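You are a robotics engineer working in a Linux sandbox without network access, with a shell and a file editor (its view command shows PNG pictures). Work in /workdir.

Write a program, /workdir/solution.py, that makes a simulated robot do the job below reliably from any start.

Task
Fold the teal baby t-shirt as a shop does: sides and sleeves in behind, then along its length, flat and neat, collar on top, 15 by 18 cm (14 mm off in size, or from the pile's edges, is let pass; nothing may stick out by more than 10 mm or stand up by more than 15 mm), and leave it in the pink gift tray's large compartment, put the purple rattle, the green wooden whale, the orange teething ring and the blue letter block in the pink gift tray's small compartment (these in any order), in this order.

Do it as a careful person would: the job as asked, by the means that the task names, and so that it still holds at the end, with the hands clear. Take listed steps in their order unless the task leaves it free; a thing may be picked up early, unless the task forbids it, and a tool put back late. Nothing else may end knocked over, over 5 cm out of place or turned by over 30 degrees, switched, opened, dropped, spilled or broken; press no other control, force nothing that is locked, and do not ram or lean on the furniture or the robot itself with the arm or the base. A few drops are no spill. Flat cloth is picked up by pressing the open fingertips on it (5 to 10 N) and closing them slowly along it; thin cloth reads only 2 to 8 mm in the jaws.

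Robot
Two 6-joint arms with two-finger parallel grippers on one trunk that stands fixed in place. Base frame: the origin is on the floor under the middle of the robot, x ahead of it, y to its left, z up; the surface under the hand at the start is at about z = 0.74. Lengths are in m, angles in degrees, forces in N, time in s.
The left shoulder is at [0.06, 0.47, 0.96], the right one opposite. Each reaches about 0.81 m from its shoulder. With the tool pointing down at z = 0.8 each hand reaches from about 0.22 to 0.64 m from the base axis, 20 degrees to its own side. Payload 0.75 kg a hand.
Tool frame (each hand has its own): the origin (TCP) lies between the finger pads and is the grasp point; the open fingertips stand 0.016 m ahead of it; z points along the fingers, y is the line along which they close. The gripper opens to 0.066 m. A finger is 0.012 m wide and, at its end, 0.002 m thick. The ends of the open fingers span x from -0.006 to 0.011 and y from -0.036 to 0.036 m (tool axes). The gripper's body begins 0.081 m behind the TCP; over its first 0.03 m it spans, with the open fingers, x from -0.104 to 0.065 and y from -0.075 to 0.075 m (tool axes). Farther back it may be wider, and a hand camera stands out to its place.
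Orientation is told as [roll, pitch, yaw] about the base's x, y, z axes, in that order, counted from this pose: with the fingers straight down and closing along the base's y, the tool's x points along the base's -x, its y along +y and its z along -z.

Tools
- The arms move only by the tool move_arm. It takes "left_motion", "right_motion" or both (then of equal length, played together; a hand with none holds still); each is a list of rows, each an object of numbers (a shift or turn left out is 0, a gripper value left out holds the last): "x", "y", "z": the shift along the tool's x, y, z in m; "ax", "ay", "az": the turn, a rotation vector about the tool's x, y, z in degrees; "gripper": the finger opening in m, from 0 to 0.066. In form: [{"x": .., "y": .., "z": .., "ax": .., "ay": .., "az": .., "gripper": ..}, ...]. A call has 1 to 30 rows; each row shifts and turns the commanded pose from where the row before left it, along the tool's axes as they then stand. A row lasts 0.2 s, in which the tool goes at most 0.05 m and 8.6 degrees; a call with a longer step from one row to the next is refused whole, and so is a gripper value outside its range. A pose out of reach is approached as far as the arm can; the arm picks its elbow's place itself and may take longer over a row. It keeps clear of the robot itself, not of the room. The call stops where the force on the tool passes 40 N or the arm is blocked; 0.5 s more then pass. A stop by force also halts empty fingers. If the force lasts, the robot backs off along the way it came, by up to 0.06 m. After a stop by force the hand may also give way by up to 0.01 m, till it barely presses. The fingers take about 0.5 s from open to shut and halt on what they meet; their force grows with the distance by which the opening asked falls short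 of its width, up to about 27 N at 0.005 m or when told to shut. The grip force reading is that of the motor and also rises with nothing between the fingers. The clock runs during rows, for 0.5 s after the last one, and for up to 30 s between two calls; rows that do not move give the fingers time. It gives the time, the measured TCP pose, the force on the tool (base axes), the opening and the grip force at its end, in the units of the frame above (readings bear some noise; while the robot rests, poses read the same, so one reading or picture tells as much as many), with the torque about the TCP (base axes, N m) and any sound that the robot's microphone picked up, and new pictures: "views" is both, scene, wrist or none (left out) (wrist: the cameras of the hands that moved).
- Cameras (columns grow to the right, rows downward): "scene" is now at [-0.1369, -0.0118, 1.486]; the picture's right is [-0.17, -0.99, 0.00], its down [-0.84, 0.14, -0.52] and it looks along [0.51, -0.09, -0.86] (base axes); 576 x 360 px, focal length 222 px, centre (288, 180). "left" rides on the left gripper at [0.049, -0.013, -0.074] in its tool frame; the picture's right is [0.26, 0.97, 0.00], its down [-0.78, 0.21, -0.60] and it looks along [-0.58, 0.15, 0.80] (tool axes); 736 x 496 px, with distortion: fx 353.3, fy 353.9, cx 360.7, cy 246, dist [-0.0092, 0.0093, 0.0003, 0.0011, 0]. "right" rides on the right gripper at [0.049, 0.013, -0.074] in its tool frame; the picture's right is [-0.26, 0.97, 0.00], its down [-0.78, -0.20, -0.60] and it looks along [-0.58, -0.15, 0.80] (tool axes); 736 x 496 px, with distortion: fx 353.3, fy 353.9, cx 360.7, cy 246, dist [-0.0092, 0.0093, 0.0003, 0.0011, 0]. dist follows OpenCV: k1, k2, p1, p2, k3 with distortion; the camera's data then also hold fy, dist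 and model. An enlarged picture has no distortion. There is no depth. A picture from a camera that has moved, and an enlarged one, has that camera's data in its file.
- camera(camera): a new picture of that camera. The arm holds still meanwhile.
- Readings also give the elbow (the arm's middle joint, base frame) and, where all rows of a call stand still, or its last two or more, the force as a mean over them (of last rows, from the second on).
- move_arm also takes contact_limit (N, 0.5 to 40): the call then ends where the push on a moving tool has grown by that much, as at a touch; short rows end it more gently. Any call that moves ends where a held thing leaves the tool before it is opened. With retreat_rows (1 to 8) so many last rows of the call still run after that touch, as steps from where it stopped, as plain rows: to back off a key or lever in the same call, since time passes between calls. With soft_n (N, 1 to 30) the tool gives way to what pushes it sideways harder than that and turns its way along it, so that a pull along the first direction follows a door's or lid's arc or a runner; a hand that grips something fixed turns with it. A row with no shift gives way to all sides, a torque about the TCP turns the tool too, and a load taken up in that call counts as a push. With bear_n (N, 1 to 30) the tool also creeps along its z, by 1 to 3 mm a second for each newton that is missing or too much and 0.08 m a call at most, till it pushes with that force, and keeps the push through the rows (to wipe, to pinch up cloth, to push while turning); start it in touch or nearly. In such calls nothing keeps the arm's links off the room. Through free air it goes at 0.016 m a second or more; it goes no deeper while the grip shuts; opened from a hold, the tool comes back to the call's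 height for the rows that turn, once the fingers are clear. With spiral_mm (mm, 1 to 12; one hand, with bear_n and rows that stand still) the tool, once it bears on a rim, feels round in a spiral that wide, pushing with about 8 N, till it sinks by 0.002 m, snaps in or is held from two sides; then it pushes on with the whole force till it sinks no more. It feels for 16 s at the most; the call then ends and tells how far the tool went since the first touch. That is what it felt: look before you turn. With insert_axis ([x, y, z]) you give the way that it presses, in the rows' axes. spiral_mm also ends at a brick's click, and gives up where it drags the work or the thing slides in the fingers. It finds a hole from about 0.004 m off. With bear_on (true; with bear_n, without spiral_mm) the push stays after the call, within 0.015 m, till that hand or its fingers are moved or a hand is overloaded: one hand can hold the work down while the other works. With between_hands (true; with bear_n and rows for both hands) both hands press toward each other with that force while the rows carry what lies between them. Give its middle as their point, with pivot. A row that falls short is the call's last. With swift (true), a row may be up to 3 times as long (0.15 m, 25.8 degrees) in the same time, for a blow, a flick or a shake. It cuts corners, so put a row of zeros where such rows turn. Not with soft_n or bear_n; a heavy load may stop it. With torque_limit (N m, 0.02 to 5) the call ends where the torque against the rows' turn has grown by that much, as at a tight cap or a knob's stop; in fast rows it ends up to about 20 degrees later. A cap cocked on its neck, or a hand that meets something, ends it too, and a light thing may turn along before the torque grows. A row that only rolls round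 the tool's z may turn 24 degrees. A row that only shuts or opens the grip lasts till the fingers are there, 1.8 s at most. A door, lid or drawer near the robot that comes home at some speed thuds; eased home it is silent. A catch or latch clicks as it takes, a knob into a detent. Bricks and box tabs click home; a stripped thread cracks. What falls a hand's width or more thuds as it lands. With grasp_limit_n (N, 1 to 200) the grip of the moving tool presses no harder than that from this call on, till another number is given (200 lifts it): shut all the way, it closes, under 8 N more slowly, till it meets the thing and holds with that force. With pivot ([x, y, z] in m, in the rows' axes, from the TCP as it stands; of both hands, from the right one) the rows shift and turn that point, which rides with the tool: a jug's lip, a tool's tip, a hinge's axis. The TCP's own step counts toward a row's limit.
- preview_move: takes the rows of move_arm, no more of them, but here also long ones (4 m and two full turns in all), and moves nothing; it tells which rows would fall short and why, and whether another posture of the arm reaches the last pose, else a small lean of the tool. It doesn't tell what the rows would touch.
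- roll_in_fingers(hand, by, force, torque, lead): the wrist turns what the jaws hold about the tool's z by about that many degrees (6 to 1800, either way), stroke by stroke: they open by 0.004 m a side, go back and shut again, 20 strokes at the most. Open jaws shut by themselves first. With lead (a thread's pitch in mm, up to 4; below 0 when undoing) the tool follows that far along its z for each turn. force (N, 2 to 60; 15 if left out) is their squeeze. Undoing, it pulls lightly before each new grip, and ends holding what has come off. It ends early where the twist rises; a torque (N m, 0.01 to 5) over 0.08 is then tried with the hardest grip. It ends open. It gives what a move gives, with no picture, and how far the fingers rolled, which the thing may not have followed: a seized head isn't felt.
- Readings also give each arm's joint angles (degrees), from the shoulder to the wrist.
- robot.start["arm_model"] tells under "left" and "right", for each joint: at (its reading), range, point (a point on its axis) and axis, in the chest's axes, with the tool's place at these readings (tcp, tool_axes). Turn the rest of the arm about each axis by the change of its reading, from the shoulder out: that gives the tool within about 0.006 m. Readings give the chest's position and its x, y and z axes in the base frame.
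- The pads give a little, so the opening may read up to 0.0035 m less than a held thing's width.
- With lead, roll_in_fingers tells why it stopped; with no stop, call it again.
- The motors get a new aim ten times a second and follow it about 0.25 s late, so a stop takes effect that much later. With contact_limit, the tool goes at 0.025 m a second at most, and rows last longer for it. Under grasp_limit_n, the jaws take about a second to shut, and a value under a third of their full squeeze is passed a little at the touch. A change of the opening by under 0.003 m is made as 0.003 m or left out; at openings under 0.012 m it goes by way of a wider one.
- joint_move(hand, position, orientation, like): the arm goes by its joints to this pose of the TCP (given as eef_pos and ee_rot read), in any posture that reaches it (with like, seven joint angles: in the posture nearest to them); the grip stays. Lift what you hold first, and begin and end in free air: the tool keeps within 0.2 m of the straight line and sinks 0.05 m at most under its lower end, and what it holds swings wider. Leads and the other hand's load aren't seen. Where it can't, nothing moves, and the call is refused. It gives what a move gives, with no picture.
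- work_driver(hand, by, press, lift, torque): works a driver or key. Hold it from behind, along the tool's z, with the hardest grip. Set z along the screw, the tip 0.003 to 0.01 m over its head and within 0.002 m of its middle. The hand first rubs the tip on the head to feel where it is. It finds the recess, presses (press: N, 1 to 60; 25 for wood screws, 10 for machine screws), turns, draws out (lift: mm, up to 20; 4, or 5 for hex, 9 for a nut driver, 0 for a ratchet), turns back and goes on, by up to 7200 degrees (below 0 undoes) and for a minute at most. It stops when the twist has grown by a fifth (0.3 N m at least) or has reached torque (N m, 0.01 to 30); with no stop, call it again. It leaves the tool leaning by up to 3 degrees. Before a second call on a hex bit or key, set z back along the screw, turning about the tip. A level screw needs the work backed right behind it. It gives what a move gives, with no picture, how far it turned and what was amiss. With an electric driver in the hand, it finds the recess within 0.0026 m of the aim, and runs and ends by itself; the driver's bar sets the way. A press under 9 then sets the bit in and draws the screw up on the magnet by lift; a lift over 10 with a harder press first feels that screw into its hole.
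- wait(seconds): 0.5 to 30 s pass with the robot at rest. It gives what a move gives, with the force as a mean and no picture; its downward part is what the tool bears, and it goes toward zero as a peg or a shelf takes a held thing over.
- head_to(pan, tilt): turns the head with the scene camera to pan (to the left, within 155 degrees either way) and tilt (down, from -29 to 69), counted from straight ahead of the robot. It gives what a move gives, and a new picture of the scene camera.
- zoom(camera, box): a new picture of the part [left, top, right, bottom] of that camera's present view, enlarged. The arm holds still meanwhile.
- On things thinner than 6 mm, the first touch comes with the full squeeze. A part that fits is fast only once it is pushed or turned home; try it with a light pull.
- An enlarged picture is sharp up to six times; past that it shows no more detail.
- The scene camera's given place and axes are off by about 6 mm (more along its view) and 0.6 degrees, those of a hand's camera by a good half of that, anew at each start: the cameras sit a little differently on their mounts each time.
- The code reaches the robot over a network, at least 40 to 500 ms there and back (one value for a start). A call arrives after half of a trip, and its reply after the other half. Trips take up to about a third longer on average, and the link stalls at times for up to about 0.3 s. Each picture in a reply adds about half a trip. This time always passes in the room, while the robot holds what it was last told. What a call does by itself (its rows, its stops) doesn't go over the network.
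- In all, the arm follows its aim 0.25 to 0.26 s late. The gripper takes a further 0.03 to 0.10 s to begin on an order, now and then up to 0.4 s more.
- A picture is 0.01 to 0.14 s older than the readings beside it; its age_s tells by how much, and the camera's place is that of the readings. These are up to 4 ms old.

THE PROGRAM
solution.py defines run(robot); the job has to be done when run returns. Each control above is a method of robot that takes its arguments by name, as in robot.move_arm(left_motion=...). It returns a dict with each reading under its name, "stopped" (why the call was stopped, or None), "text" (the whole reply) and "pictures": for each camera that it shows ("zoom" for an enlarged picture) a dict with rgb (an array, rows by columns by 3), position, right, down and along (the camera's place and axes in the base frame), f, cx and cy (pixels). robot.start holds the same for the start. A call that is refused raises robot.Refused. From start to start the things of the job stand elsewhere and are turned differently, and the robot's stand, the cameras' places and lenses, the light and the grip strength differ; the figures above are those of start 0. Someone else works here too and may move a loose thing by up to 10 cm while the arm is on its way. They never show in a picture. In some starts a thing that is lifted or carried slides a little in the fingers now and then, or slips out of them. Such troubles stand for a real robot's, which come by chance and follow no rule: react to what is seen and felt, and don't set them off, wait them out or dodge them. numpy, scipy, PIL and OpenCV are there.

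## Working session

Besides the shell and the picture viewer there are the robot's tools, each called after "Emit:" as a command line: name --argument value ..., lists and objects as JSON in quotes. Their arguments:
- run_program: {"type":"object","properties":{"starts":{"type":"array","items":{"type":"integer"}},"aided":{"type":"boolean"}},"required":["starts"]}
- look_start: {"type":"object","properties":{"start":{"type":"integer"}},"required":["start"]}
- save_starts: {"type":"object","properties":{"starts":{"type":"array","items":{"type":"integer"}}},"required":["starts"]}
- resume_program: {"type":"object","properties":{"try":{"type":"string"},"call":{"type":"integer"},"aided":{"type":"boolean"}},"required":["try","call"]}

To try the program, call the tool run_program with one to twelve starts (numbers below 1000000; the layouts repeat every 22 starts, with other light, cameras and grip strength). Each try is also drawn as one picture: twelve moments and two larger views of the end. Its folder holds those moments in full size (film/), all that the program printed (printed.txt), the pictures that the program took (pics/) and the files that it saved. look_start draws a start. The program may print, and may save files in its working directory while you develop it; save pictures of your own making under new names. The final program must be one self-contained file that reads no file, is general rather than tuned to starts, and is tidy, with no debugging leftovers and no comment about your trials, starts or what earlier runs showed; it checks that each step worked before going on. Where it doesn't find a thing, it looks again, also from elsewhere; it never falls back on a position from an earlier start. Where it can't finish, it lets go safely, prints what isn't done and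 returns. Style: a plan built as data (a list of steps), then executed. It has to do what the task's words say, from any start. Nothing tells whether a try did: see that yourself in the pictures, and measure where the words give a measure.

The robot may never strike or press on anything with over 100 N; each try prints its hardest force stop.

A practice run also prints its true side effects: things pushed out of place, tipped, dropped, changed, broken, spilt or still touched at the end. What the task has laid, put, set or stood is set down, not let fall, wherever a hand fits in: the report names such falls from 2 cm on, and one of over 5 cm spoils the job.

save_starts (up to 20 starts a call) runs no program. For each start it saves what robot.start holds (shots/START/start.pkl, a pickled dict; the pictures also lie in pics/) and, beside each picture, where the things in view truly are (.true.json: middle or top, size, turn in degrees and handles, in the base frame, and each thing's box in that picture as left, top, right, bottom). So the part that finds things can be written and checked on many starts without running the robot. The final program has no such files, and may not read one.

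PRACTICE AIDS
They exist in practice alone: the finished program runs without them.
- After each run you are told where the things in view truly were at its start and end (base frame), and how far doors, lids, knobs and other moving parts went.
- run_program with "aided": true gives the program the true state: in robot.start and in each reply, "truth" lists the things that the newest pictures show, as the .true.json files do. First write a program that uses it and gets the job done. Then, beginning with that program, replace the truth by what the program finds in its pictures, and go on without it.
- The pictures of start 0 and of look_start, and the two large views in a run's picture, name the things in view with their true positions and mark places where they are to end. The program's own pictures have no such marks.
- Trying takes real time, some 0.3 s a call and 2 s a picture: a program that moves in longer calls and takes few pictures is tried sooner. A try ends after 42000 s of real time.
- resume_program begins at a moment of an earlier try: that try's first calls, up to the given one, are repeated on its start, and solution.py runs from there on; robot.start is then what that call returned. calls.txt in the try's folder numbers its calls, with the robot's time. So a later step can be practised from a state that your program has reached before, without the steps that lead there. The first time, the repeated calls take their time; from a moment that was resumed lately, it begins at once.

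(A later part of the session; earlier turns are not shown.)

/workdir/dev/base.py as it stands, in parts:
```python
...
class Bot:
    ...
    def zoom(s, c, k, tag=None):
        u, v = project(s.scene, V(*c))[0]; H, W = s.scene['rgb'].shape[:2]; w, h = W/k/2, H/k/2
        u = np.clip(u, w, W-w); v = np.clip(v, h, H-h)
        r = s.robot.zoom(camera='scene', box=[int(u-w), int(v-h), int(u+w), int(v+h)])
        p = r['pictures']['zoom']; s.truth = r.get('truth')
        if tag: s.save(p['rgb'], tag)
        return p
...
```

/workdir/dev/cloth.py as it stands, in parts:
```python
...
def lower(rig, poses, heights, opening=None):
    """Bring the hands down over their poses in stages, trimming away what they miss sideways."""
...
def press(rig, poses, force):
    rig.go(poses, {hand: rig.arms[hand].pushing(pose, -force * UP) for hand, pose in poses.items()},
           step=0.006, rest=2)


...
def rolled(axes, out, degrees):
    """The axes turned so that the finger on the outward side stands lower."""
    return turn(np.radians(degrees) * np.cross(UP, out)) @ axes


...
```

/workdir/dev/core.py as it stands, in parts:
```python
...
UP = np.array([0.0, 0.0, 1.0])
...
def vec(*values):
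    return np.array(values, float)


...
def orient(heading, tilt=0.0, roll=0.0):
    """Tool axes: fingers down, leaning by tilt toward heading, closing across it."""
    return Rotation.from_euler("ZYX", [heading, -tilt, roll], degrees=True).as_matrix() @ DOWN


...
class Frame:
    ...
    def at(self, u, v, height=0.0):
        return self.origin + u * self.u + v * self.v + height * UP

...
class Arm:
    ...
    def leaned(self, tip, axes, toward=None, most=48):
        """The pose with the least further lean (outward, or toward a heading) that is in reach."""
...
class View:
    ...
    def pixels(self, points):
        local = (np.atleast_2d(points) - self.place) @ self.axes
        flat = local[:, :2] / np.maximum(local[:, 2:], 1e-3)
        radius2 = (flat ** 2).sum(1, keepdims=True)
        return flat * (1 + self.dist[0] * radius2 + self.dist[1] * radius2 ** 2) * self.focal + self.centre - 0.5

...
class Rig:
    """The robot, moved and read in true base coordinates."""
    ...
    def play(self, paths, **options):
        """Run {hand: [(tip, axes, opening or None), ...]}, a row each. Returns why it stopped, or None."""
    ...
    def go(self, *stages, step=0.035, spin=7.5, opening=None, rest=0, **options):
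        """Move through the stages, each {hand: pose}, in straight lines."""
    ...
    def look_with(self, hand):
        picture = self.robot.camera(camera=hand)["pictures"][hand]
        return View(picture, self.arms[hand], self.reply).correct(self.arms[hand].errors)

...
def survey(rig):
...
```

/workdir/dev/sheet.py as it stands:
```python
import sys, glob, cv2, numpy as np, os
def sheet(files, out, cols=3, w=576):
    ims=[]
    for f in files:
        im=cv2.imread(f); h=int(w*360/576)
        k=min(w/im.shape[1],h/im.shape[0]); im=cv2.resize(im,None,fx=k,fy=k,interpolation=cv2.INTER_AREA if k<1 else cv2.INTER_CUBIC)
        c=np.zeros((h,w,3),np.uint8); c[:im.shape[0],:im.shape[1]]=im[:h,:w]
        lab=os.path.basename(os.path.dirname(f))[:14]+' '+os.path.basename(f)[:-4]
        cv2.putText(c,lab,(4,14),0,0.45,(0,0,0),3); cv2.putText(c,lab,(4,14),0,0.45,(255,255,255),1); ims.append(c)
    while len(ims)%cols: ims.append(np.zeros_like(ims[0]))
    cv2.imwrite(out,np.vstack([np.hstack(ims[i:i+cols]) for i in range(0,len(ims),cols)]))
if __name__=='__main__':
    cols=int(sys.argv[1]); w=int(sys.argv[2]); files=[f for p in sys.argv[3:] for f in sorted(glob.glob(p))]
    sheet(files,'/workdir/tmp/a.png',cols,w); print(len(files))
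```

Emit:
run_program --starts '[22,44,66,88,110,132,154,176]' --aided true

```text
start 22: the program ran to its end; ended at 123 s after 77 calls; force stops 0; side effects: none; picture: runs/010_start22/film.png
truly, at the start (base frame, m): pink gift tray's large compartment top [0.474, -0.369, 0.744], turned -80.0 degrees; teal baby t-shirt middle [0.445, 0.018, 0.742], its own corners (two of the hem, then the upper outer ends) [[0.269, -0.125, 0.742], [0.256, 0.143, 0.745], [0.522, 0.231, 0.743], [0.542, -0.187, 0.743]], the middle of its top edge [0.605, 0.026, 0.742], 100% lying open; purple rattle middle [0.339, 0.403, 0.756], turned 14.0 degrees; pink gift tray's small compartment top [0.639, -0.341, 0.744], turned -80.0 degrees; green wooden whale middle [0.646, 0.297, 0.75], turned -63.0 degrees; orange teething ring middle [0.414, 0.233, 0.748], turned 60.0 degrees; blue letter block middle [0.432, 0.336, 0.758], turned -48.0 degrees; pink gift tray middle [0.532, -0.36, 0.765], turned -80.0 degrees
truly, at the end (base frame, m): pink gift tray's large compartment top [0.474, -0.369, 0.744], turned -80.0 degrees; teal baby t-shirt middle [0.397, -0.016, 0.747], its own corners (two of the hem, then the upper outer ends) [[0.247, -0.148, 0.742], [0.244, 0.072, 0.758], [0.459, -0.059, 0.757], [0.46, 0.017, 0.76]], the middle of its top edge [0.555, 0.017, 0.742], 60% lying open; purple rattle middle [0.339, 0.403, 0.756], turned 14.0 degrees; pink gift tray's small compartment top [0.639, -0.341, 0.744], turned -80.0 degrees; green wooden whale middle [0.646, 0.297, 0.75], turned -63.0 degrees; orange teething ring middle [0.414, 0.233, 0.748], turned 60.0 degrees; blue letter block middle [0.432, 0.336, 0.758], turned -48.0 degrees; pink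 gift tray middle [0.532, -0.36, 0.765], turned -80.0 degrees; blue marble box middle [0.34, -0.755, 0.758], turned -85.0 degrees; green puzzle box middle [0.44, -0.755, 0.758], turned -93.0 degrees

start 44: the program ran to its end; ended at 123 s after 77 calls; force stops 0; side effects: none; picture: runs/010_start44/film.png
truly, at the start (base frame, m): pink gift tray's large compartment top [0.475, -0.369, 0.744], turned -80.0 degrees; teal baby t-shirt middle [0.445, 0.018, 0.742], its own corners (two of the hem, then the upper outer ends) [[0.269, -0.125, 0.742], [0.256, 0.144, 0.745], [0.522, 0.231, 0.743], [0.542, -0.186, 0.743]], the middle of its top edge [0.605, 0.026, 0.742], 100% lying open; purple rattle middle [0.339, 0.403, 0.756], turned 14.0 degrees; pink gift tray's small compartment top [0.639, -0.341, 0.744], turned -80.0 degrees; green wooden whale middle [0.646, 0.297, 0.75], turned -63.0 degrees; orange teething ring middle [0.413, 0.234, 0.748], turned 60.0 degrees; blue letter block middle [0.432, 0.336, 0.758], turned -48.0 degrees; pink gift tray middle [0.532, -0.359, 0.765], turned -80.0 degrees
truly, at the end (base frame, m): pink gift tray's large compartment top [0.475, -0.369, 0.744], turned -80.0 degrees; teal baby t-shirt middle [0.415, 0.008, 0.747], its own corners (two of the hem, then the upper outer ends) [[0.244, -0.022, 0.755], [0.262, 0.074, 0.767], [0.499, -0.029, 0.757], [0.5, 0.051, 0.761]], the middle of its top edge [0.573, 0.017, 0.742], 53% lying open; purple rattle middle [0.339, 0.403, 0.756], turned 14.0 degrees; pink gift tray's small compartment top [0.639, -0.341, 0.744], turned -80.0 degrees; green wooden whale middle [0.646, 0.297, 0.75], turned -63.0 degrees; orange teething ring middle [0.413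, 0.234, 0.748], turned 60.0 degrees; blue letter block middle [0.432, 0.336, 0.758], turned -48.0 degrees; pink gift tray middle [0.532, -0.359, 0.765], turned -80.0 degrees; blue marble box middle [0.34, -0.755, 0.758], turned -85.0 degrees; green puzzle box middle [0.44, -0.755, 0.758], turned -93.0 degrees

start 66: the program ran to its end; ended at 115 s after 77 calls; force stops 0; side effects: none; picture: runs/010_start66/film.png
truly, at the start (base frame, m): pink gift tray's large compartment top [0.475, -0.369, 0.744], turned -80.0 degrees; teal baby t-shirt middle [0.445, 0.018, 0.742], its own corners (two of the hem, then the upper outer ends) [[0.269, -0.125, 0.742], [0.256, 0.144, 0.745], [0.522, 0.231, 0.743], [0.542, -0.186, 0.743]], the middle of its top edge [0.605, 0.026, 0.742], 100% lying open; purple rattle middle [0.339, 0.403, 0.756], turned 14.0 degrees; pink gift tray's small compartment top [0.639, -0.341, 0.744], turned -80.0 degrees; green wooden whale middle [0.646, 0.297, 0.75], turned -63.0 degrees; orange teething ring middle [0.413, 0.234, 0.748], turned 60.0 degrees; blue letter block middle [0.432, 0.336, 0.758], turned -48.0 degrees; pink gift tray middle [0.532, -0.359, 0.765], turned -80.0 degrees
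truly, at the end (base frame, m): pink gift tray's large compartment top [0.475, -0.369, 0.744], turned -80.0 degrees; teal baby t-shirt middle [0.403, -0.02, 0.748], its own corners (two of the hem, then the upper outer ends) [[0.229, -0.129, 0.739], [0.277, 0.114, 0.742], [0.468, -0.078, 0.757], [0.489, -0.011, 0.759]], the middle of its top edge [0.561, -0.013, 0.742], 62% lying open; purple rattle middle [0.339, 0.403, 0.756], turned 14.0 degrees; pink gift tray's small compartment top [0.639, -0.341, 0.744], turned -80.0 degrees; green wooden whale middle [0.646, 0.297, 0.75], turned -63.0 degrees; orange teething ring middle [0.413, 0.234, 0.748], turned 60.0 degrees; blue letter block middle [0.432, 0.336, 0.758], turned -48.0 degrees; pink gift tray middle [0.532, -0.359, 0.765], turned -80.0 degrees; blue marble box middle [0.34, -0.755, 0.758], turned -85.0 degrees; green puzzle box middle [0.44, -0.755, 0.758], turned -93.0 degrees; orange jacks box middle [0.54, -0.765, 0.755], turned -83.0 degrees

start 88: the program ran to its end; ended at 144 s after 77 calls; force stops 0; side effects: none; picture: runs/010_start88/film.png
truly, at the start (base frame, m): pink gift tray's large compartment top [0.474, -0.369, 0.744], turned -80.0 degrees; teal baby t-shirt middle [0.445, 0.018, 0.742], its own corners (two of the hem, then the upper outer ends) [[0.269, -0.125, 0.742], [0.256, 0.143, 0.745], [0.522, 0.231, 0.743], [0.542, -0.187, 0.743]], the middle of its top edge [0.605, 0.026, 0.742], 100% lying open; purple rattle middle [0.339, 0.403, 0.756], turned 14.0 degrees; pink gift tray's small compartment top [0.639, -0.341, 0.744], turned -80.0 degrees; green wooden whale middle [0.646, 0.297, 0.75], turned -63.0 degrees; orange teething ring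 middle [0.414, 0.233, 0.748], turned 60.0 degrees; blue letter block middle [0.432, 0.336, 0.758], turned -48.0 degrees
truly, at the end (base frame, m): pink gift tray's large compartment top [0.474, -0.369, 0.744], turned -80.0 degrees; teal baby t-shirt middle [0.397, 0.006, 0.748], its own corners (two of the hem, then the upper outer ends) [[0.223, -0.09, 0.735], [0.268, 0.131, 0.746], [0.475, -0.042, 0.755], [0.485, 0.019, 0.76]], the middle of its top edge [0.556, 0.011, 0.742], 56% lying open; purple rattle middle [0.339, 0.403, 0.756], turned 14.0 degrees; pink gift tray's small compartment top [0.639, -0.341, 0.744], turned -80.0 degrees; green wooden whale middle [0.646, 0.297, 0.75], turned -63.0 degrees; orange teething ring middle [0.414, 0.233, 0.748], turned 59.0 degrees; blue letter block middle [0.432, 0.336, 0.758], turned -48.0 degrees; pink gift tray middle [0.532, -0.36, 0.765], turned -80.0 degrees; blue marble box middle [0.34, -0.755, 0.758], turned -85.0 degrees; green puzzle box middle [0.44, -0.755, 0.758], turned -93.0 degrees; orange jacks box middle [0.54, -0.765, 0.755], turned -83.0 degrees

start 110: the program ran to its end; ended at 144 s after 79 calls; force stops 1, the hardest at 61 N; side effects: none; picture: runs/010_start110/film.png
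truly, at the start (base frame, m): pink gift tray's large compartment top [0.475, -0.369, 0.744], turned -80.0 degrees; teal baby t-shirt middle [0.445, 0.018, 0.742], its own corners (two of the hem, then the upper outer ends) [[0.269, -0.125, 0.742], [0.256, 0.144, 0.745], [0.522, 0.231, 0.743], [0.542, -0.186, 0.743]], the middle of its top edge [0.605, 0.026, 0.742], 100% lying open; purple rattle middle [0.339, 0.403, 0.756], turned 14.0 degrees; pink gift tray's small compartment top [0.639, -0.341, 0.744], turned -80.0 degrees; green wooden whale middle [0.646, 0.297, 0.75], turned -63.0 degrees; orange teething ring middle [0.413, 0.234, 0.748], turned 60.0 degrees; blue letter block middle [0.432, 0.336, 0.758], turned -48.0 degrees; pink gift tray middle [0.532, -0.359, 0.765], turned -80.0 degrees
truly, at the end (base frame, m): pink gift tray's large compartment top [0.475, -0.369, 0.744], turned -80.0 degrees; teal baby t-shirt middle [0.416, -0.007, 0.745], its own corners (two of the hem, then the upper outer ends) [[0.226, -0.089, 0.736], [0.301, 0.156, 0.748], [0.476, -0.037, 0.759], [0.477, -0.201, 0.743]], the middle of its top edge [0.576, -0.003, 0.742], 81% lying open; purple rattle middle [0.339, 0.403, 0.756], turned 14.0 degrees; pink gift tray's small compartment top [0.639, -0.341, 0.744], turned -80.0 degrees; green wooden whale middle [0.646, 0.297, 0.75], turned -63.0 degrees; orange teething ring middle [0.413, 0.234, 0.748], turned 60.0 degrees; blue letter block middle [0.432, 0.336, 0.758], turned -48.0 degrees; pink gift tray middle [0.532, -0.359, 0.765], turned -80.0 degrees; blue marble box middle [0.34, -0.755, 0.758], turned -85.0 degrees; green puzzle box middle [0.44, -0.755, 0.758], turned -93.0 degrees; orange jacks box middle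 [0.54, -0.765, 0.755], turned -83.0 degrees

start 132: the program crashed; ended at 90 s after 61 calls; force stops 0; side effects: none; picture: runs/010_start132/film.png
truly, at the start (base frame, m): pink gift tray's large compartment top [0.474, -0.369, 0.744], turned -80.0 degrees; teal baby t-shirt middle [0.445, 0.018, 0.742], its own corners (two of the hem, then the upper outer ends) [[0.269, -0.125, 0.742], [0.256, 0.143, 0.745], [0.522, 0.231, 0.743], [0.542, -0.187, 0.743]], the middle of its top edge [0.605, 0.026, 0.742], 100% lying open; purple rattle middle [0.339, 0.403, 0.756], turned 14.0 degrees; pink gift tray's small compartment top [0.639, -0.341, 0.744], turned -80.0 degrees; green wooden whale middle [0.646, 0.297, 0.75], turned -63.0 degrees; orange teething ring middle [0.414, 0.233, 0.748], turned 60.0 degrees; blue letter block middle [0.432, 0.336, 0.758], turned -48.0 degrees; pink gift tray middle [0.532, -0.36, 0.765], turned -80.0 degrees
truly, at the end (base frame, m): pink gift tray's large compartment top [0.474, -0.369, 0.744], turned -80.0 degrees; teal baby t-shirt middle [0.416, -0.008, 0.745], its own corners (two of the hem, then the upper outer ends) [[0.244, -0.121, 0.742], [0.278, 0.118, 0.742], [0.498, -0.049, 0.756], [0.509, -0.181, 0.743]], the middle of its top edge [0.57, 0.031, 0.742], 76% lying open; purple rattle middle [0.339, 0.403, 0.756], turned 14.0 degrees; pink gift tray's small compartment top [0.639, -0.341, 0.744], turned -80.0 degrees; green wooden whale middle [0.646, 0.297, 0.75], turned -63.0 degrees; orange teething ring middle [0.414, 0.233, 0.748], turned 60.0 degrees; blue letter block middle [0.432, 0.336, 0.758], turned -48.0 degrees; pink gift tray middle [0.532, -0.36, 0.765], turned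 -80.0 degrees; blue marble box middle [0.34, -0.755, 0.758], turned -85.0 degrees; green puzzle box middle [0.44, -0.755, 0.758], turned -93.0 degrees; orange jacks box middle [0.54, -0.765, 0.755], turned -83.0 degrees
solution.py:608: RuntimeWarning: invalid value encountered in arccos
  rig.note(h, np.round(point, 3), np.round(goal, 3), 'tilts', round(np.degrees(np.arccos(-axes[2, 2]))), round(np.degrees(np.arccos(-ends[h][1][2, 2]))))
Traceback (most recent call last):
  File "solution.py", line 634, in run
    fold_side(rig, shirt, 'right', P, np.array([0, 0.152]) - line, (0.014, 0.006))
    ~~~~~~~~~^^^^^^^^^^^^^^^^^^^^^^^^^^^^^^^^^^^^^^^^^^^^^^^^^^^^^^^^^^^^^^^^^^^^^
  File "solution.py", line 608, in fold_side
    rig.note(h, np.round(point, 3), np.round(goal, 3), 'tilts', round(np.degrees(np.arccos(-axes[2, 2]))), round(np.degrees(np.arccos(-ends[h][1][2, 2]))))
                                                                                                           ~~~~~^^^^^^^^^^^^^^^^^^^^^^^^^^^^^^^^^^^^^^^^^^
ValueError: cannot convert float NaN to integer

start 154: the program crashed; ended at 93 s after 60 calls; force stops 0; side effects: none; picture: runs/010_start154/film.png
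truly, at the start (base frame, m): pink gift tray's large compartment top [0.475, -0.369, 0.744], turned -80.0 degrees; teal baby t-shirt middle [0.445, 0.018, 0.742], its own corners (two of the hem, then the upper outer ends) [[0.269, -0.125, 0.742], [0.256, 0.144, 0.745], [0.522, 0.231, 0.743], [0.542, -0.186, 0.743]], the middle of its top edge [0.605, 0.026, 0.742], 100% lying open; purple rattle middle [0.339, 0.403, 0.756], turned 14.0 degrees; pink gift tray's small compartment top [0.639, -0.341, 0.744], turned -80.0 degrees; green wooden whale middle [0.646, 0.297, 0.75], turned -63.0 degrees; orange teething ring middle [0.413, 0.234, 0.748], turned 60.0 degrees; blue letter block middle [0.432, 0.336, 0.758], turned -48.0 degrees
truly, at the end (base frame, m): pink gift tray's large compartment top [0.475, -0.369, 0.744], turned -80.0 degrees; teal baby t-shirt middle [0.416, 0.02, 0.743], its own corners (two of the hem, then the upper outer ends) [[0.236, -0.111, 0.742], [0.249, 0.158, 0.745], [0.48, 0.219, 0.747], [0.506, -0.184, 0.743]], the middle of its top edge [0.573, 0.024, 0.742], 100% lying open; purple rattle middle [0.339, 0.403, 0.756], turned 14.0 degrees; pink gift tray's small compartment top [0.639, -0.341, 0.744], turned -80.0 degrees; green wooden whale middle [0.646, 0.297, 0.75], turned -63.0 degrees; orange teething ring middle [0.413, 0.234, 0.748], turned 60.0 degrees; blue letter block middle [0.432, 0.336, 0.758], turned -48.0 degrees; pink gift tray middle [0.532, -0.359, 0.765], turned -80.0 degrees; blue marble box middle [0.34, -0.755, 0.758], turned -85.0 degrees; green puzzle box middle [0.44, -0.755, 0.758], turned -93.0 degrees; orange jacks box middle [0.54, -0.765, 0.755], turned -83.0 degrees
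solution.py:608: RuntimeWarning: invalid value encountered in arccos
  rig.note(h, np.round(point, 3), np.round(goal, 3), 'tilts', round(np.degrees(np.arccos(-axes[2, 2]))), round(np.degrees(np.arccos(-ends[h][1][2, 2]))))
Traceback (most recent call last):
  File "solution.py", line 634, in run
    fold_side(rig, shirt, 'right', P, np.array([0, 0.152]) - line, (0.014, 0.006))
    ~~~~~~~~~^^^^^^^^^^^^^^^^^^^^^^^^^^^^^^^^^^^^^^^^^^^^^^^^^^^^^^^^^^^^^^^^^^^^^
  File "solution.py", line 608, in fold_side
    rig.note(h, np.round(point, 3), np.round(goal, 3), 'tilts', round(np.degrees(np.arccos(-axes[2, 2]))), round(np.degrees(np.arccos(-ends[h][1][2, 2]))))
                                                                ~~~~~^^^^^^^^^^^^^^^^^^^^^^^^^^^^^^^^^^^^
ValueError: cannot convert float NaN to integer

start 176: the program ran to its end; ended at 114 s after 77 calls; force stops 0; side effects: none; picture: runs/010_start176/film.png
truly, at the start (base frame, m): pink gift tray's large compartment top [0.474, -0.369, 0.744], turned -80.0 degrees; teal baby t-shirt middle [0.445, 0.018, 0.742], its own corners (two of the hem, then the upper outer ends) [[0.269, -0.125, 0.742], [0.256, 0.143, 0.745], [0.522, 0.231, 0.743], [0.542, -0.187, 0.743]], the middle of its top edge [0.605, 0.026, 0.742], 100% lying open; purple rattle middle [0.339, 0.403, 0.756], turned 14.0 degrees; pink gift tray's small compartment top [0.639, -0.341, 0.744], turned -80.0 degrees; green wooden whale middle [0.646, 0.297, 0.75], turned -63.0 degrees; orange teething ring middle [0.414, 0.233, 0.748], turned 60.0 degrees; blue letter block middle [0.432, 0.336, 0.758], turned -48.0 degrees; pink gift tray middle [0.532, -0.36, 0.765], turned -80.0 degrees
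truly, at the end (base frame, m): pink gift tray's large compartment top [0.474, -0.369, 0.744], turned -80.0 degrees; teal baby t-shirt middle [0.435, 0.008, 0.747], its own corners (two of the hem, then the upper outer ends) [[0.283, -0.116, 0.752], [0.288, 0.127, 0.751], [0.506, -0.041, 0.755], [0.499, 0.043, 0.77]], the middle of its top edge [0.594, 0.018, 0.742], 59% lying open; purple rattle middle [0.339, 0.403, 0.756], turned 14.0 degrees; pink gift tray's small compartment top [0.639, -0.341, 0.744], turned -80.0 degrees; green wooden whale middle [0.646, 0.297, 0.75], turned -63.0 degrees; orange teething ring middle [0.414, 0.233, 0.748], turned 60.0 degrees; blue letter block middle [0.432, 0.336, 0.758], turned -48.0 degrees; pink gift tray middle [0.532, -0.36, 0.765], turned -80.0 degrees; blue marble box middle [0.34, -0.755, 0.758], turned -85.0 degrees; green puzzle box middle [0.44, -0.755, 0.758], turned -93.0 degrees
```

```bash
cd /workdir; A=""; for k in 22 44 66 88 110 132 154 176; do d=runs/010_start$k; A="$A $d/d001* $d/d002* $d/d004* $d/d007* $(ls $d/d* | tail -1)"; done; python3 dev/sheet.py 5 380 $A; for k in 22 44 66 88 110 132 154 176; do echo $k; grep -E '^(press|pinch|# goal|# half)' runs/010_start$k/log.txt | sed -n '2,5p;8,20p' | sed -E 's/ w[0-9]+ t[0-9.]+//; s/r\[[^]]*\] //g' | cut -c1-170; done
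```

```text
40
22
# goal Frame(0.2361, -0.0634, 14.0) got Frame(0.2303, -0.0597, 13.0)
press     | l [412 181 744] e[ 5 -4 11] F[ 3 -2 10] o22.2 g1 | r [255  78 741] e[ 4  6 14] F[ 4 11 12] o22.2 g0 
pinch     | l [417 176 744] e[ 2 -1 11] F[-7  7 16] o2.6 g16 | r [256  71 741] e[ 2 10 14] F[ 4 13 10] o1.8 g33 
# half Frame(0.2299, -0.0655, 17.2) 1.0 fold [0.093  0.0847 0.0613 0.0472]
# goal Frame(0.2361, 0.0634, -14.0)
press     | r [ 503 -184  743] e[ 6  4 13] F[ 5  3 11] o22.2 g0 | l [ 321 -178  756] e[0 0 0] F[-1 10 18] o20.6 g0  left hand out of reach, approached as far as the arm c
pinch     | r [ 505 -179  743] e[ 5 -2 13] F[-8 -7 14] o2.7 g12 | l [ 320 -175  749] e[ 3 -7 -7] F[  3 -11  11] o0.0 g23  stops so far: 3
44
# goal Frame(0.2361, -0.0634, 14.0) got Frame(0.2291, -0.0621, 14.0)
press     | l [409 179 745] e[ 6 -5 12] F[ 3 -2 11] o28.2 g1 | r [251  73 741] e[ 2  6 14] F[ 0  0 12] o27.9 g1 
pinch     | l [416 172 745] e[ 2 -2 12] F[-7  7 17] o2.7 g29 | r [251  63 742] e[-1 10 15] F[ 4 14 11] o2.4 g25 
# half Frame(0.2278, -0.0553, 15.4) 1.0 fold [0.0787 0.0753 0.0656 0.0598]
# goal Frame(0.2361, 0.0634, -14.0)
press     | r [ 467 -167  743] e[ 5  5 13] F[-2 -1 10] o28.2 g1 | l [ 291 -108  749] e[  8 -13  25] F[ 3 -6 18] o27.9 g0 
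pinch     | r [ 474 -159  743] e[ 5  0 13] F[-8 -7 14] o3.1 g30 | l [290 -98 748] e[  7 -16  24] F[  4 -14  16] o0.0 g5 
66
# goal Frame(0.2361, -0.0634, 14.0) got Frame(0.2297, -0.0650, 13.6)
press     | l [409 177 743] e[ 3 -3  6] F[ 1 -1  4] o22.5 g0 | r [253  73 742] e[2 3 8] F[1 3 7] o21.6 g0 
pinch     | l [413 173 743] e[0 1 6] F[-8  7  7] o2.1 g18 | r [253  66 742] e[0 7 8] F[ 4 14  8] o0.0 g3 
# half Frame(0.2298, -0.0585, 14.0) 1.0 fold [0.0934 0.0854 0.0628 0.0493]
# goal Frame(0.2361, 0.0634, -14.0)
press     | r [ 438 -197  744] e[1 0 7] F[1 0 4] o22.5 g0 | l [ 271 -123  746] e[  7 -10  15] F[-4 13 14] o22.5 g1  stops so far: 1
pinch     | r [ 443 -191  744] e[-1 -3  7] F[-7 -6  6] o2.4 g23 | l [ 270 -116  745] e[  5 -13  14] F[  5 -16  10] o0.0 g20  stops so far: 1
88
# goal Frame(0.2361, -0.0634, 14.0) got Frame(0.2307, -0.0608, 13.7)
press     | l [410 182 745] e[ 8 -7 15] F[ 2 -1 15] o22.6 g1 | r [254  78 741] e[ 4 11 21] F[ 3  8 16] o22.4 g1 
pinch     | l [413 178 744] e[ 4 -2 15] F[-8  8 21] o2.3 g25 | r [254  72 741] e[ 2 15 21] F[ 4 13 14] o0.0 g10 
# half Frame(0.2309, -0.0536, 15.6) 1.0 fold [0.1033 0.0942 0.0683 0.0528]
# goal Frame(0.2361, 0.0634, -14.0)
press     | r [ 501 -179  743] e[ 8  7 19] F[ 4  3 12] o21.7 g0 | l [ 320 -168  756] e[0 0 0] F[ 0  5 18] o19.9 g0  left hand out of reach, approached as far as the arm c
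pinch     | r [ 504 -174  743] e[ 7  1 19] F[-8 -6 14] o4.4 g4 | l [ 319 -166  750] e[ 2 -8 -6] F[ 0 -1 15] o0.0 g24  stops so far: 1
110
# goal Frame(0.2361, -0.0634, 14.0) got Frame(0.2296, -0.0608, 13.5)
press     | l [409 183 745] e[ 5 -3 12] F[ 1  0 11] o22.4 g1 | r [253  78 740] e[ 4  7 14] F[ 0 -1 11] o21.8 g0 
pinch     | l [413 179 744] e[ 1  0 11] F[-8  6 14] o2.6 g15 | r [254  71 740] e[ 2 11 14] F[ 4 13 12] o0.0 g4 
# half Frame(0.2271, -0.0565, 15.4) 1.0 fold [0.0979 0.0883 0.0614 0.0452]
# goal Frame(0.2361, 0.0634, -14.0)
press     | r [ 310 -184  740] e[-124    3    8] F[ -3 -10  16] o20.5 g0 | l [ 269 -103  761] e[  0 -16  36] F[-4  7 20] o21.8 g0 
pinch     | r [ 314 -183  740] e[0 0 0] F[-4 -3  8] o12.5 g0 | l [271 -91 747] e[0 0 0] F[0 1 3] o10.9 g0 stopped in row 4 (left hand): the force on the tool passed its l
132
# goal Frame(0.2361, -0.0634, 14.0) got Frame(0.2314, -0.0634, 13.8)
press     | l [409 182 744] e[ 6 -4 11] F[ 3 -2  9] o18.4 g1 | r [254  76 741] e[ 4  6 14] F[-3 -8 11] o18.0 g0 
pinch     | l [411 180 744] e[ 2  1 11] F[-5  5 14] o2.0 g32 | r [254  70 741] e[ 2  9 15] F[ 3  4 10] o0.0 g25 
# half Frame(0.2280, -0.0561, 13.6) 0.98 fold [0.094  0.0837 0.0548 0.0376]
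# goal Frame(0.2361, 0.0634, -14.0)
154
# goal Frame(0.2361, -0.0634, 14.0) got Frame(0.2311, -0.0611, 13.3)
press     | l [419 174 745] e[ 7 -5 12] F[ 4 -3 12] o21.1 g0 | r [255  68 741] e[ 2  6 14] F[-2 -8 10] o20.7 g0 
pinch     | l [423 170 744] e[ 3 -2 12] F[-7  8 16] o1.9 g29 | r [255  61 741] e[-1  9 14] F[ 4 11 10] o1.5 g33 
# half Frame(0.2273, -0.0536, 13.7) 1.0 fold [0.1064 0.1218 0.165  0.1909]
# goal Frame(0.2361, 0.0634, -14.0)
176
# goal Frame(0.2555, -0.0586, 14.0) got Frame(0.2513, -0.0554, 12.8)
press     | l [434 185 745] e[ 6 -4 12] F[ 4 -3 10] o22.4 g1 | r [256  77 742] e[ 2  6 16] F[ 2  6 12] o22.2 g0 
pinch     | l [439 180 745] e[ 3 -1 12] F[-8  7 16] o3.7 g3 | r [256  69 742] e[ 0  9 16] F[ 5 13 11] o0.0 g10 
# half Frame(0.2505, -0.0481, 14.5) 1.0 fold [0.0971 0.0891 0.0667 0.0533]
# goal Frame(0.2555, 0.0586, -14.0)
press     | r [ 488 -174  744] e[ 6  4 14] F[-3 -2 10] o22.2 g1 | l [ 295 -118  749] e[ 12 -14  27] F[ 0  3 17] o21.4 g0 
pinch     | r [ 493 -168  744] e[ 5  1 14] F[-7 -6 14] o2.3 g32 | l [ 293 -110  747] e[ 10 -16  25] F[  5 -14  15] o0.0 g25 
```

View /workdir/tmp/a.png

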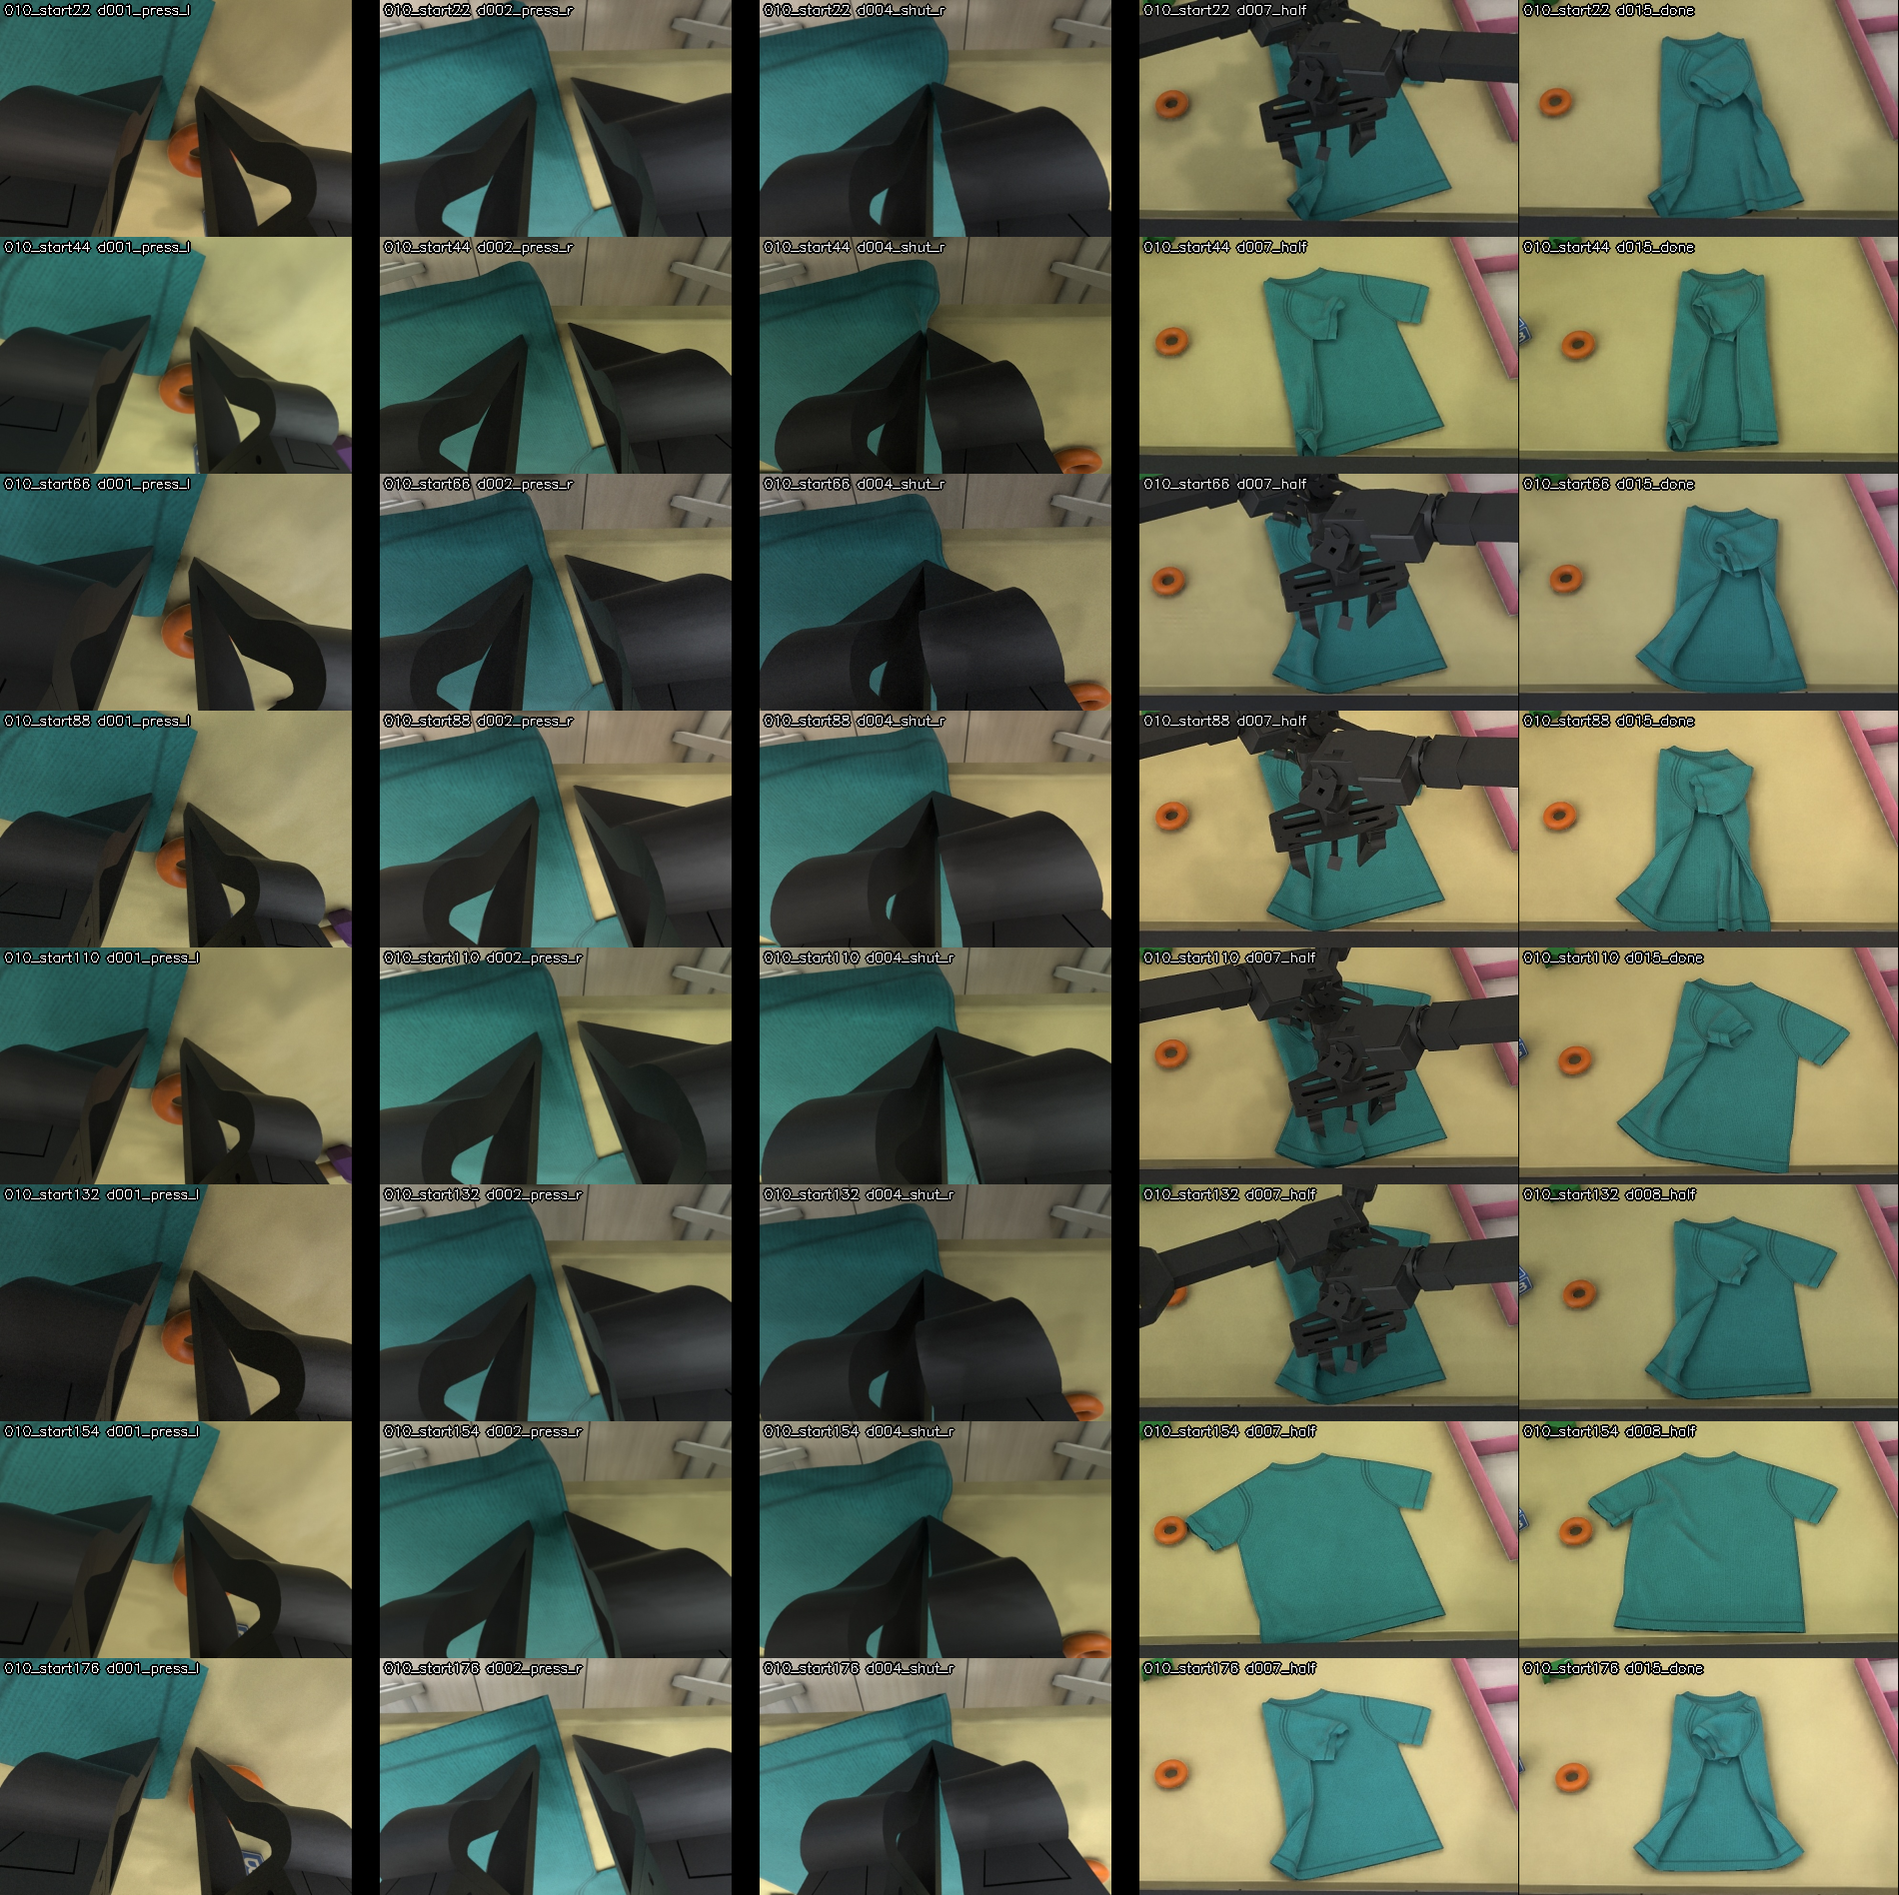

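```bash
cd /workdir && grep -E 'withdraw|reach' runs/010_start22/log.txt | sed -n '3,5p' | cut -c1-520
cat > dev/e7.py <<'EOF'

def start_no(): return int(os.getcwd().split('start')[-1])

def side_pic(rig, tag, point):
    arm = rig.arms['right']
    if not hasattr(rig, 'box'):
        v = rig.look_with('right'); c, r = v.pixels(point)[0]
        rig.box = [int(c - 90), int(r - 60), int(c + 90), int(r + 40)]
    pic = rig.robot.zoom(camera='right', box=rig.box)['pictures']['zoom']
    rig.count += 1; cv2.imwrite('d%03d_%s.jpg' % (rig.count, tag), pic['rgb'][..., ::-1])

def run(robot):
    rig = Rig(robot); k = start_no() // 22
    shirt = survey(rig)
    depth, gap, roll, F, keep = {1: (0.016, 0.006, 0, 8, 1), 2: (0.016, 0.006, 8, 6, 0), 3: (0.028, 0.006, 6, 8, 0), 4: (0.044, -0.004, 0, 8, 0)}[k]
    out = shirt.v; point = shirt.at(0.15, 0.1356 - depth, 0.003); width = depth + gap
    rig.go({'right': rig.arms['right'].leaned(point + vec(-0.11, -0.03, 0.06), orient(12, 40))}, {'right': rig.arms['right'].leaned(point + vec(-0.11, -0.03, 0.012), orient(12, 40))})
    poses = {'left': (point + out * width / 2, rolled(orient(shirt.angle), out, roll))}
    lower(rig, poses, [0.036, 0.02, 0.009], width)
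    side_pic(rig, 'hover', poses['left'][0])
    press(rig, poses, F); side_pic(rig, 'press', None)
    p, R = rig.arms['left'].aim
    for f in (0.33, 0.66, 1):
        rig.play({'left': [(p - out * keep * width / 2 * g, R, width * (1 - g)) for g in (f - 0.22, f - 0.11, f)]}); side_pic(rig, 'close', None)
    rig.go({'left': (poses['left'][0] + 0.03 * UP, poses['left'][1])}, step=0.008); side_pic(rig, 'lift', None)
EOF
cat dev/core.py dev/cloth.py dev/e7.py > solution.py
```

```text
withdraw  w305 t85.2 | l [465 -25 807] e[ -2   5 -23] r[2 1 0] F[ 1 -1 -6] o24.3 g0 | r [274 -12 816] e[ -1  -3 -14] r[-2  0  0] F[ 0  2 -5] o23.7 g0 
withdraw  w309 t86.1 | l [466 -23 813] e[0 0 0] r[0 0 0] F[-10  15   0] o65.9 g0 | r [274 -13 820] e[0 0 0] r[0 0 0] F[ -4 -10   0] o65.9 g0 stopped in row 2 (left hand): the arm was blocked (arm near the other arm); the commanded pose is now the measured one
lower     w310 t87.7 | l [458 -17 806] e[0 0 0] r[0 0 0] F[ 10 -14  -1] o65.9 g0 | r [285 -34 807] e[0 0 0] r[0 0 0] F[ 5 11 -4] o65.9 g0  left hand out of reach, approached as far as the arm can: row 2 (row 2: the arm would meet the other arm; short by 0.011 m and 3.0 degrees) right hand out of reach, approached as far as the arm can: row 2 (row 2: the arm would meet the other arm; short by 0.012 m and 4.0 degrees) stops so far: 1
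```

Emit:
run_program --starts '[22,44,66,88]'

```text
start 22: the program ran to its end; ended at 60 s after 43 calls; force stops 0; side effects: baby tee is still touched; picture: runs/011_start22/film.png
truly, at the start (base frame, m): pink gift tray's large compartment top [0.474, -0.369, 0.744], turned -80.0 degrees; teal baby t-shirt middle [0.445, 0.018, 0.742], its own corners (two of the hem, then the upper outer ends) [[0.269, -0.125, 0.742], [0.256, 0.143, 0.745], [0.522, 0.231, 0.743], [0.542, -0.187, 0.743]], the middle of its top edge [0.605, 0.026, 0.742], 100% lying open; purple rattle middle [0.339, 0.403, 0.756], turned 14.0 degrees; pink gift tray's small compartment top [0.639, -0.341, 0.744], turned -80.0 degrees; green wooden whale middle [0.646, 0.297, 0.75], turned -63.0 degrees; orange teething ring middle [0.414, 0.233, 0.748], turned 60.0 degrees; blue letter block middle [0.432, 0.336, 0.758], turned -48.0 degrees; pink gift tray middle [0.532, -0.36, 0.765], turned -80.0 degrees
truly, at the end (base frame, m): pink gift tray's large compartment top [0.474, -0.369, 0.744], turned -80.0 degrees; teal baby t-shirt middle [0.441, 0.026, 0.743], its own corners (two of the hem, then the upper outer ends) [[0.266, -0.116, 0.742], [0.259, 0.153, 0.747], [0.511, 0.238, 0.742], [0.54, -0.178, 0.743]], the middle of its top edge [0.6, 0.035, 0.742], 100% lying open; purple rattle middle [0.339, 0.403, 0.756], turned 14.0 degrees; pink gift tray's small compartment top [0.639, -0.341, 0.744], turned -80.0 degrees; green wooden whale middle [0.646, 0.297, 0.75], turned -63.0 degrees; orange teething ring middle [0.414, 0.233, 0.748], turned 60.0 degrees; blue letter block middle [0.432, 0.336, 0.758], turned -48.0 degrees

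start 44: the program ran to its end; ended at 58 s after 43 calls; force stops 0; side effects: baby tee is still touched; picture: runs/011_start44/film.png
truly, at the start (base frame, m): pink gift tray's large compartment top [0.475, -0.369, 0.744], turned -80.0 degrees; teal baby t-shirt middle [0.445, 0.018, 0.742], its own corners (two of the hem, then the upper outer ends) [[0.269, -0.125, 0.742], [0.256, 0.144, 0.745], [0.522, 0.231, 0.743], [0.542, -0.186, 0.743]], the middle of its top edge [0.605, 0.026, 0.742], 100% lying open; purple rattle middle [0.339, 0.403, 0.756], turned 14.0 degrees; pink gift tray's small compartment top [0.639, -0.341, 0.744], turned -80.0 degrees; green wooden whale middle [0.646, 0.297, 0.75], turned -63.0 degrees; orange teething ring middle [0.413, 0.234, 0.748], turned 60.0 degrees; blue letter block middle [0.432, 0.336, 0.758], turned -48.0 degrees; pink gift tray middle [0.532, -0.359, 0.765], turned -80.0 degrees
truly, at the end (base frame, m): pink gift tray's large compartment top [0.475, -0.369, 0.744], turned -80.0 degrees; teal baby t-shirt middle [0.439, 0.031, 0.743], its own corners (two of the hem, then the upper outer ends) [[0.265, -0.112, 0.742], [0.257, 0.157, 0.745], [0.511, 0.244, 0.743], [0.539, -0.173, 0.743]], the middle of its top edge [0.598, 0.041, 0.742], 100% lying open; purple rattle middle [0.339, 0.403, 0.756], turned 14.0 degrees; pink gift tray's small compartment top [0.639, -0.341, 0.744], turned -80.0 degrees; green wooden whale middle [0.646, 0.297, 0.75], turned -63.0 degrees; orange teething ring middle [0.413, 0.234, 0.748], turned 60.0 degrees; blue letter block middle [0.432, 0.336, 0.758], turned -48.0 degrees

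start 66: the program ran to its end; ended at 54 s after 43 calls; force stops 0; side effects: baby tee is still touched; picture: runs/011_start66/film.png
truly, at the start (base frame, m): pink gift tray's large compartment top [0.475, -0.369, 0.744], turned -80.0 degrees; teal baby t-shirt middle [0.445, 0.018, 0.742], its own corners (two of the hem, then the upper outer ends) [[0.269, -0.125, 0.742], [0.256, 0.144, 0.745], [0.522, 0.231, 0.743], [0.542, -0.186, 0.743]], the middle of its top edge [0.605, 0.026, 0.742], 100% lying open; purple rattle middle [0.339, 0.403, 0.756], turned 14.0 degrees; pink gift tray's small compartment top [0.639, -0.341, 0.744], turned -80.0 degrees; green wooden whale middle [0.646, 0.297, 0.75], turned -63.0 degrees; orange teething ring middle [0.413, 0.234, 0.748], turned 60.0 degrees; blue letter block middle [0.432, 0.336, 0.758], turned -48.0 degrees; pink gift tray middle [0.532, -0.359, 0.765], turned -80.0 degrees
truly, at the end (base frame, m): pink gift tray's large compartment top [0.475, -0.369, 0.744], turned -80.0 degrees; teal baby t-shirt middle [0.438, 0.035, 0.744], its own corners (two of the hem, then the upper outer ends) [[0.264, -0.105, 0.742], [0.259, 0.164, 0.744], [0.502, 0.245, 0.741], [0.538, -0.168, 0.743]], the middle of its top edge [0.597, 0.046, 0.742], 100% lying open; purple rattle middle [0.339, 0.403, 0.756], turned 14.0 degrees; pink gift tray's small compartment top [0.639, -0.341, 0.744], turned -80.0 degrees; green wooden whale middle [0.646, 0.297, 0.75], turned -63.0 degrees; orange teething ring middle [0.413, 0.234, 0.748], turned 60.0 degrees; blue letter block middle [0.432, 0.336, 0.758], turned -48.0 degrees

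start 88: the program ran to its end; ended at 77 s after 43 calls; force stops 0; side effects: baby tee is still touched; picture: runs/011_start88/film.png
truly, at the start (base frame, m): pink gift tray's large compartment top [0.474, -0.369, 0.744], turned -80.0 degrees; teal baby t-shirt middle [0.445, 0.018, 0.742], its own corners (two of the hem, then the upper outer ends) [[0.269, -0.125, 0.742], [0.256, 0.143, 0.745], [0.522, 0.231, 0.743], [0.542, -0.187, 0.743]], the middle of its top edge [0.605, 0.026, 0.742], 100% lying open; purple rattle middle [0.339, 0.403, 0.756], turned 14.0 degrees; pink gift tray's small compartment top [0.639, -0.341, 0.744], turned -80.0 degrees; green wooden whale middle [0.646, 0.297, 0.75], turned -63.0 degrees; orange teething ring middle [0.414, 0.233, 0.748], turned 60.0 degrees; blue letter block middle [0.432, 0.336, 0.758], turned -48.0 degrees
truly, at the end (base frame, m): pink gift tray's large compartment top [0.474, -0.369, 0.744], turned -80.0 degrees; teal baby t-shirt middle [0.437, 0.035, 0.744], its own corners (two of the hem, then the upper outer ends) [[0.265, -0.103, 0.742], [0.261, 0.166, 0.744], [0.499, 0.241, 0.742], [0.532, -0.168, 0.743]], the middle of its top edge [0.597, 0.044, 0.742], 100% lying open; purple rattle middle [0.339, 0.403, 0.756], turned 14.0 degrees; pink gift tray's small compartment top [0.639, -0.341, 0.744], turned -80.0 degrees; green wooden whale middle [0.646, 0.297, 0.75], turned -63.0 degrees; orange teething ring middle [0.414, 0.233, 0.748], turned 60.0 degrees; blue letter block middle [0.432, 0.336, 0.758], turned -48.0 degrees
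```

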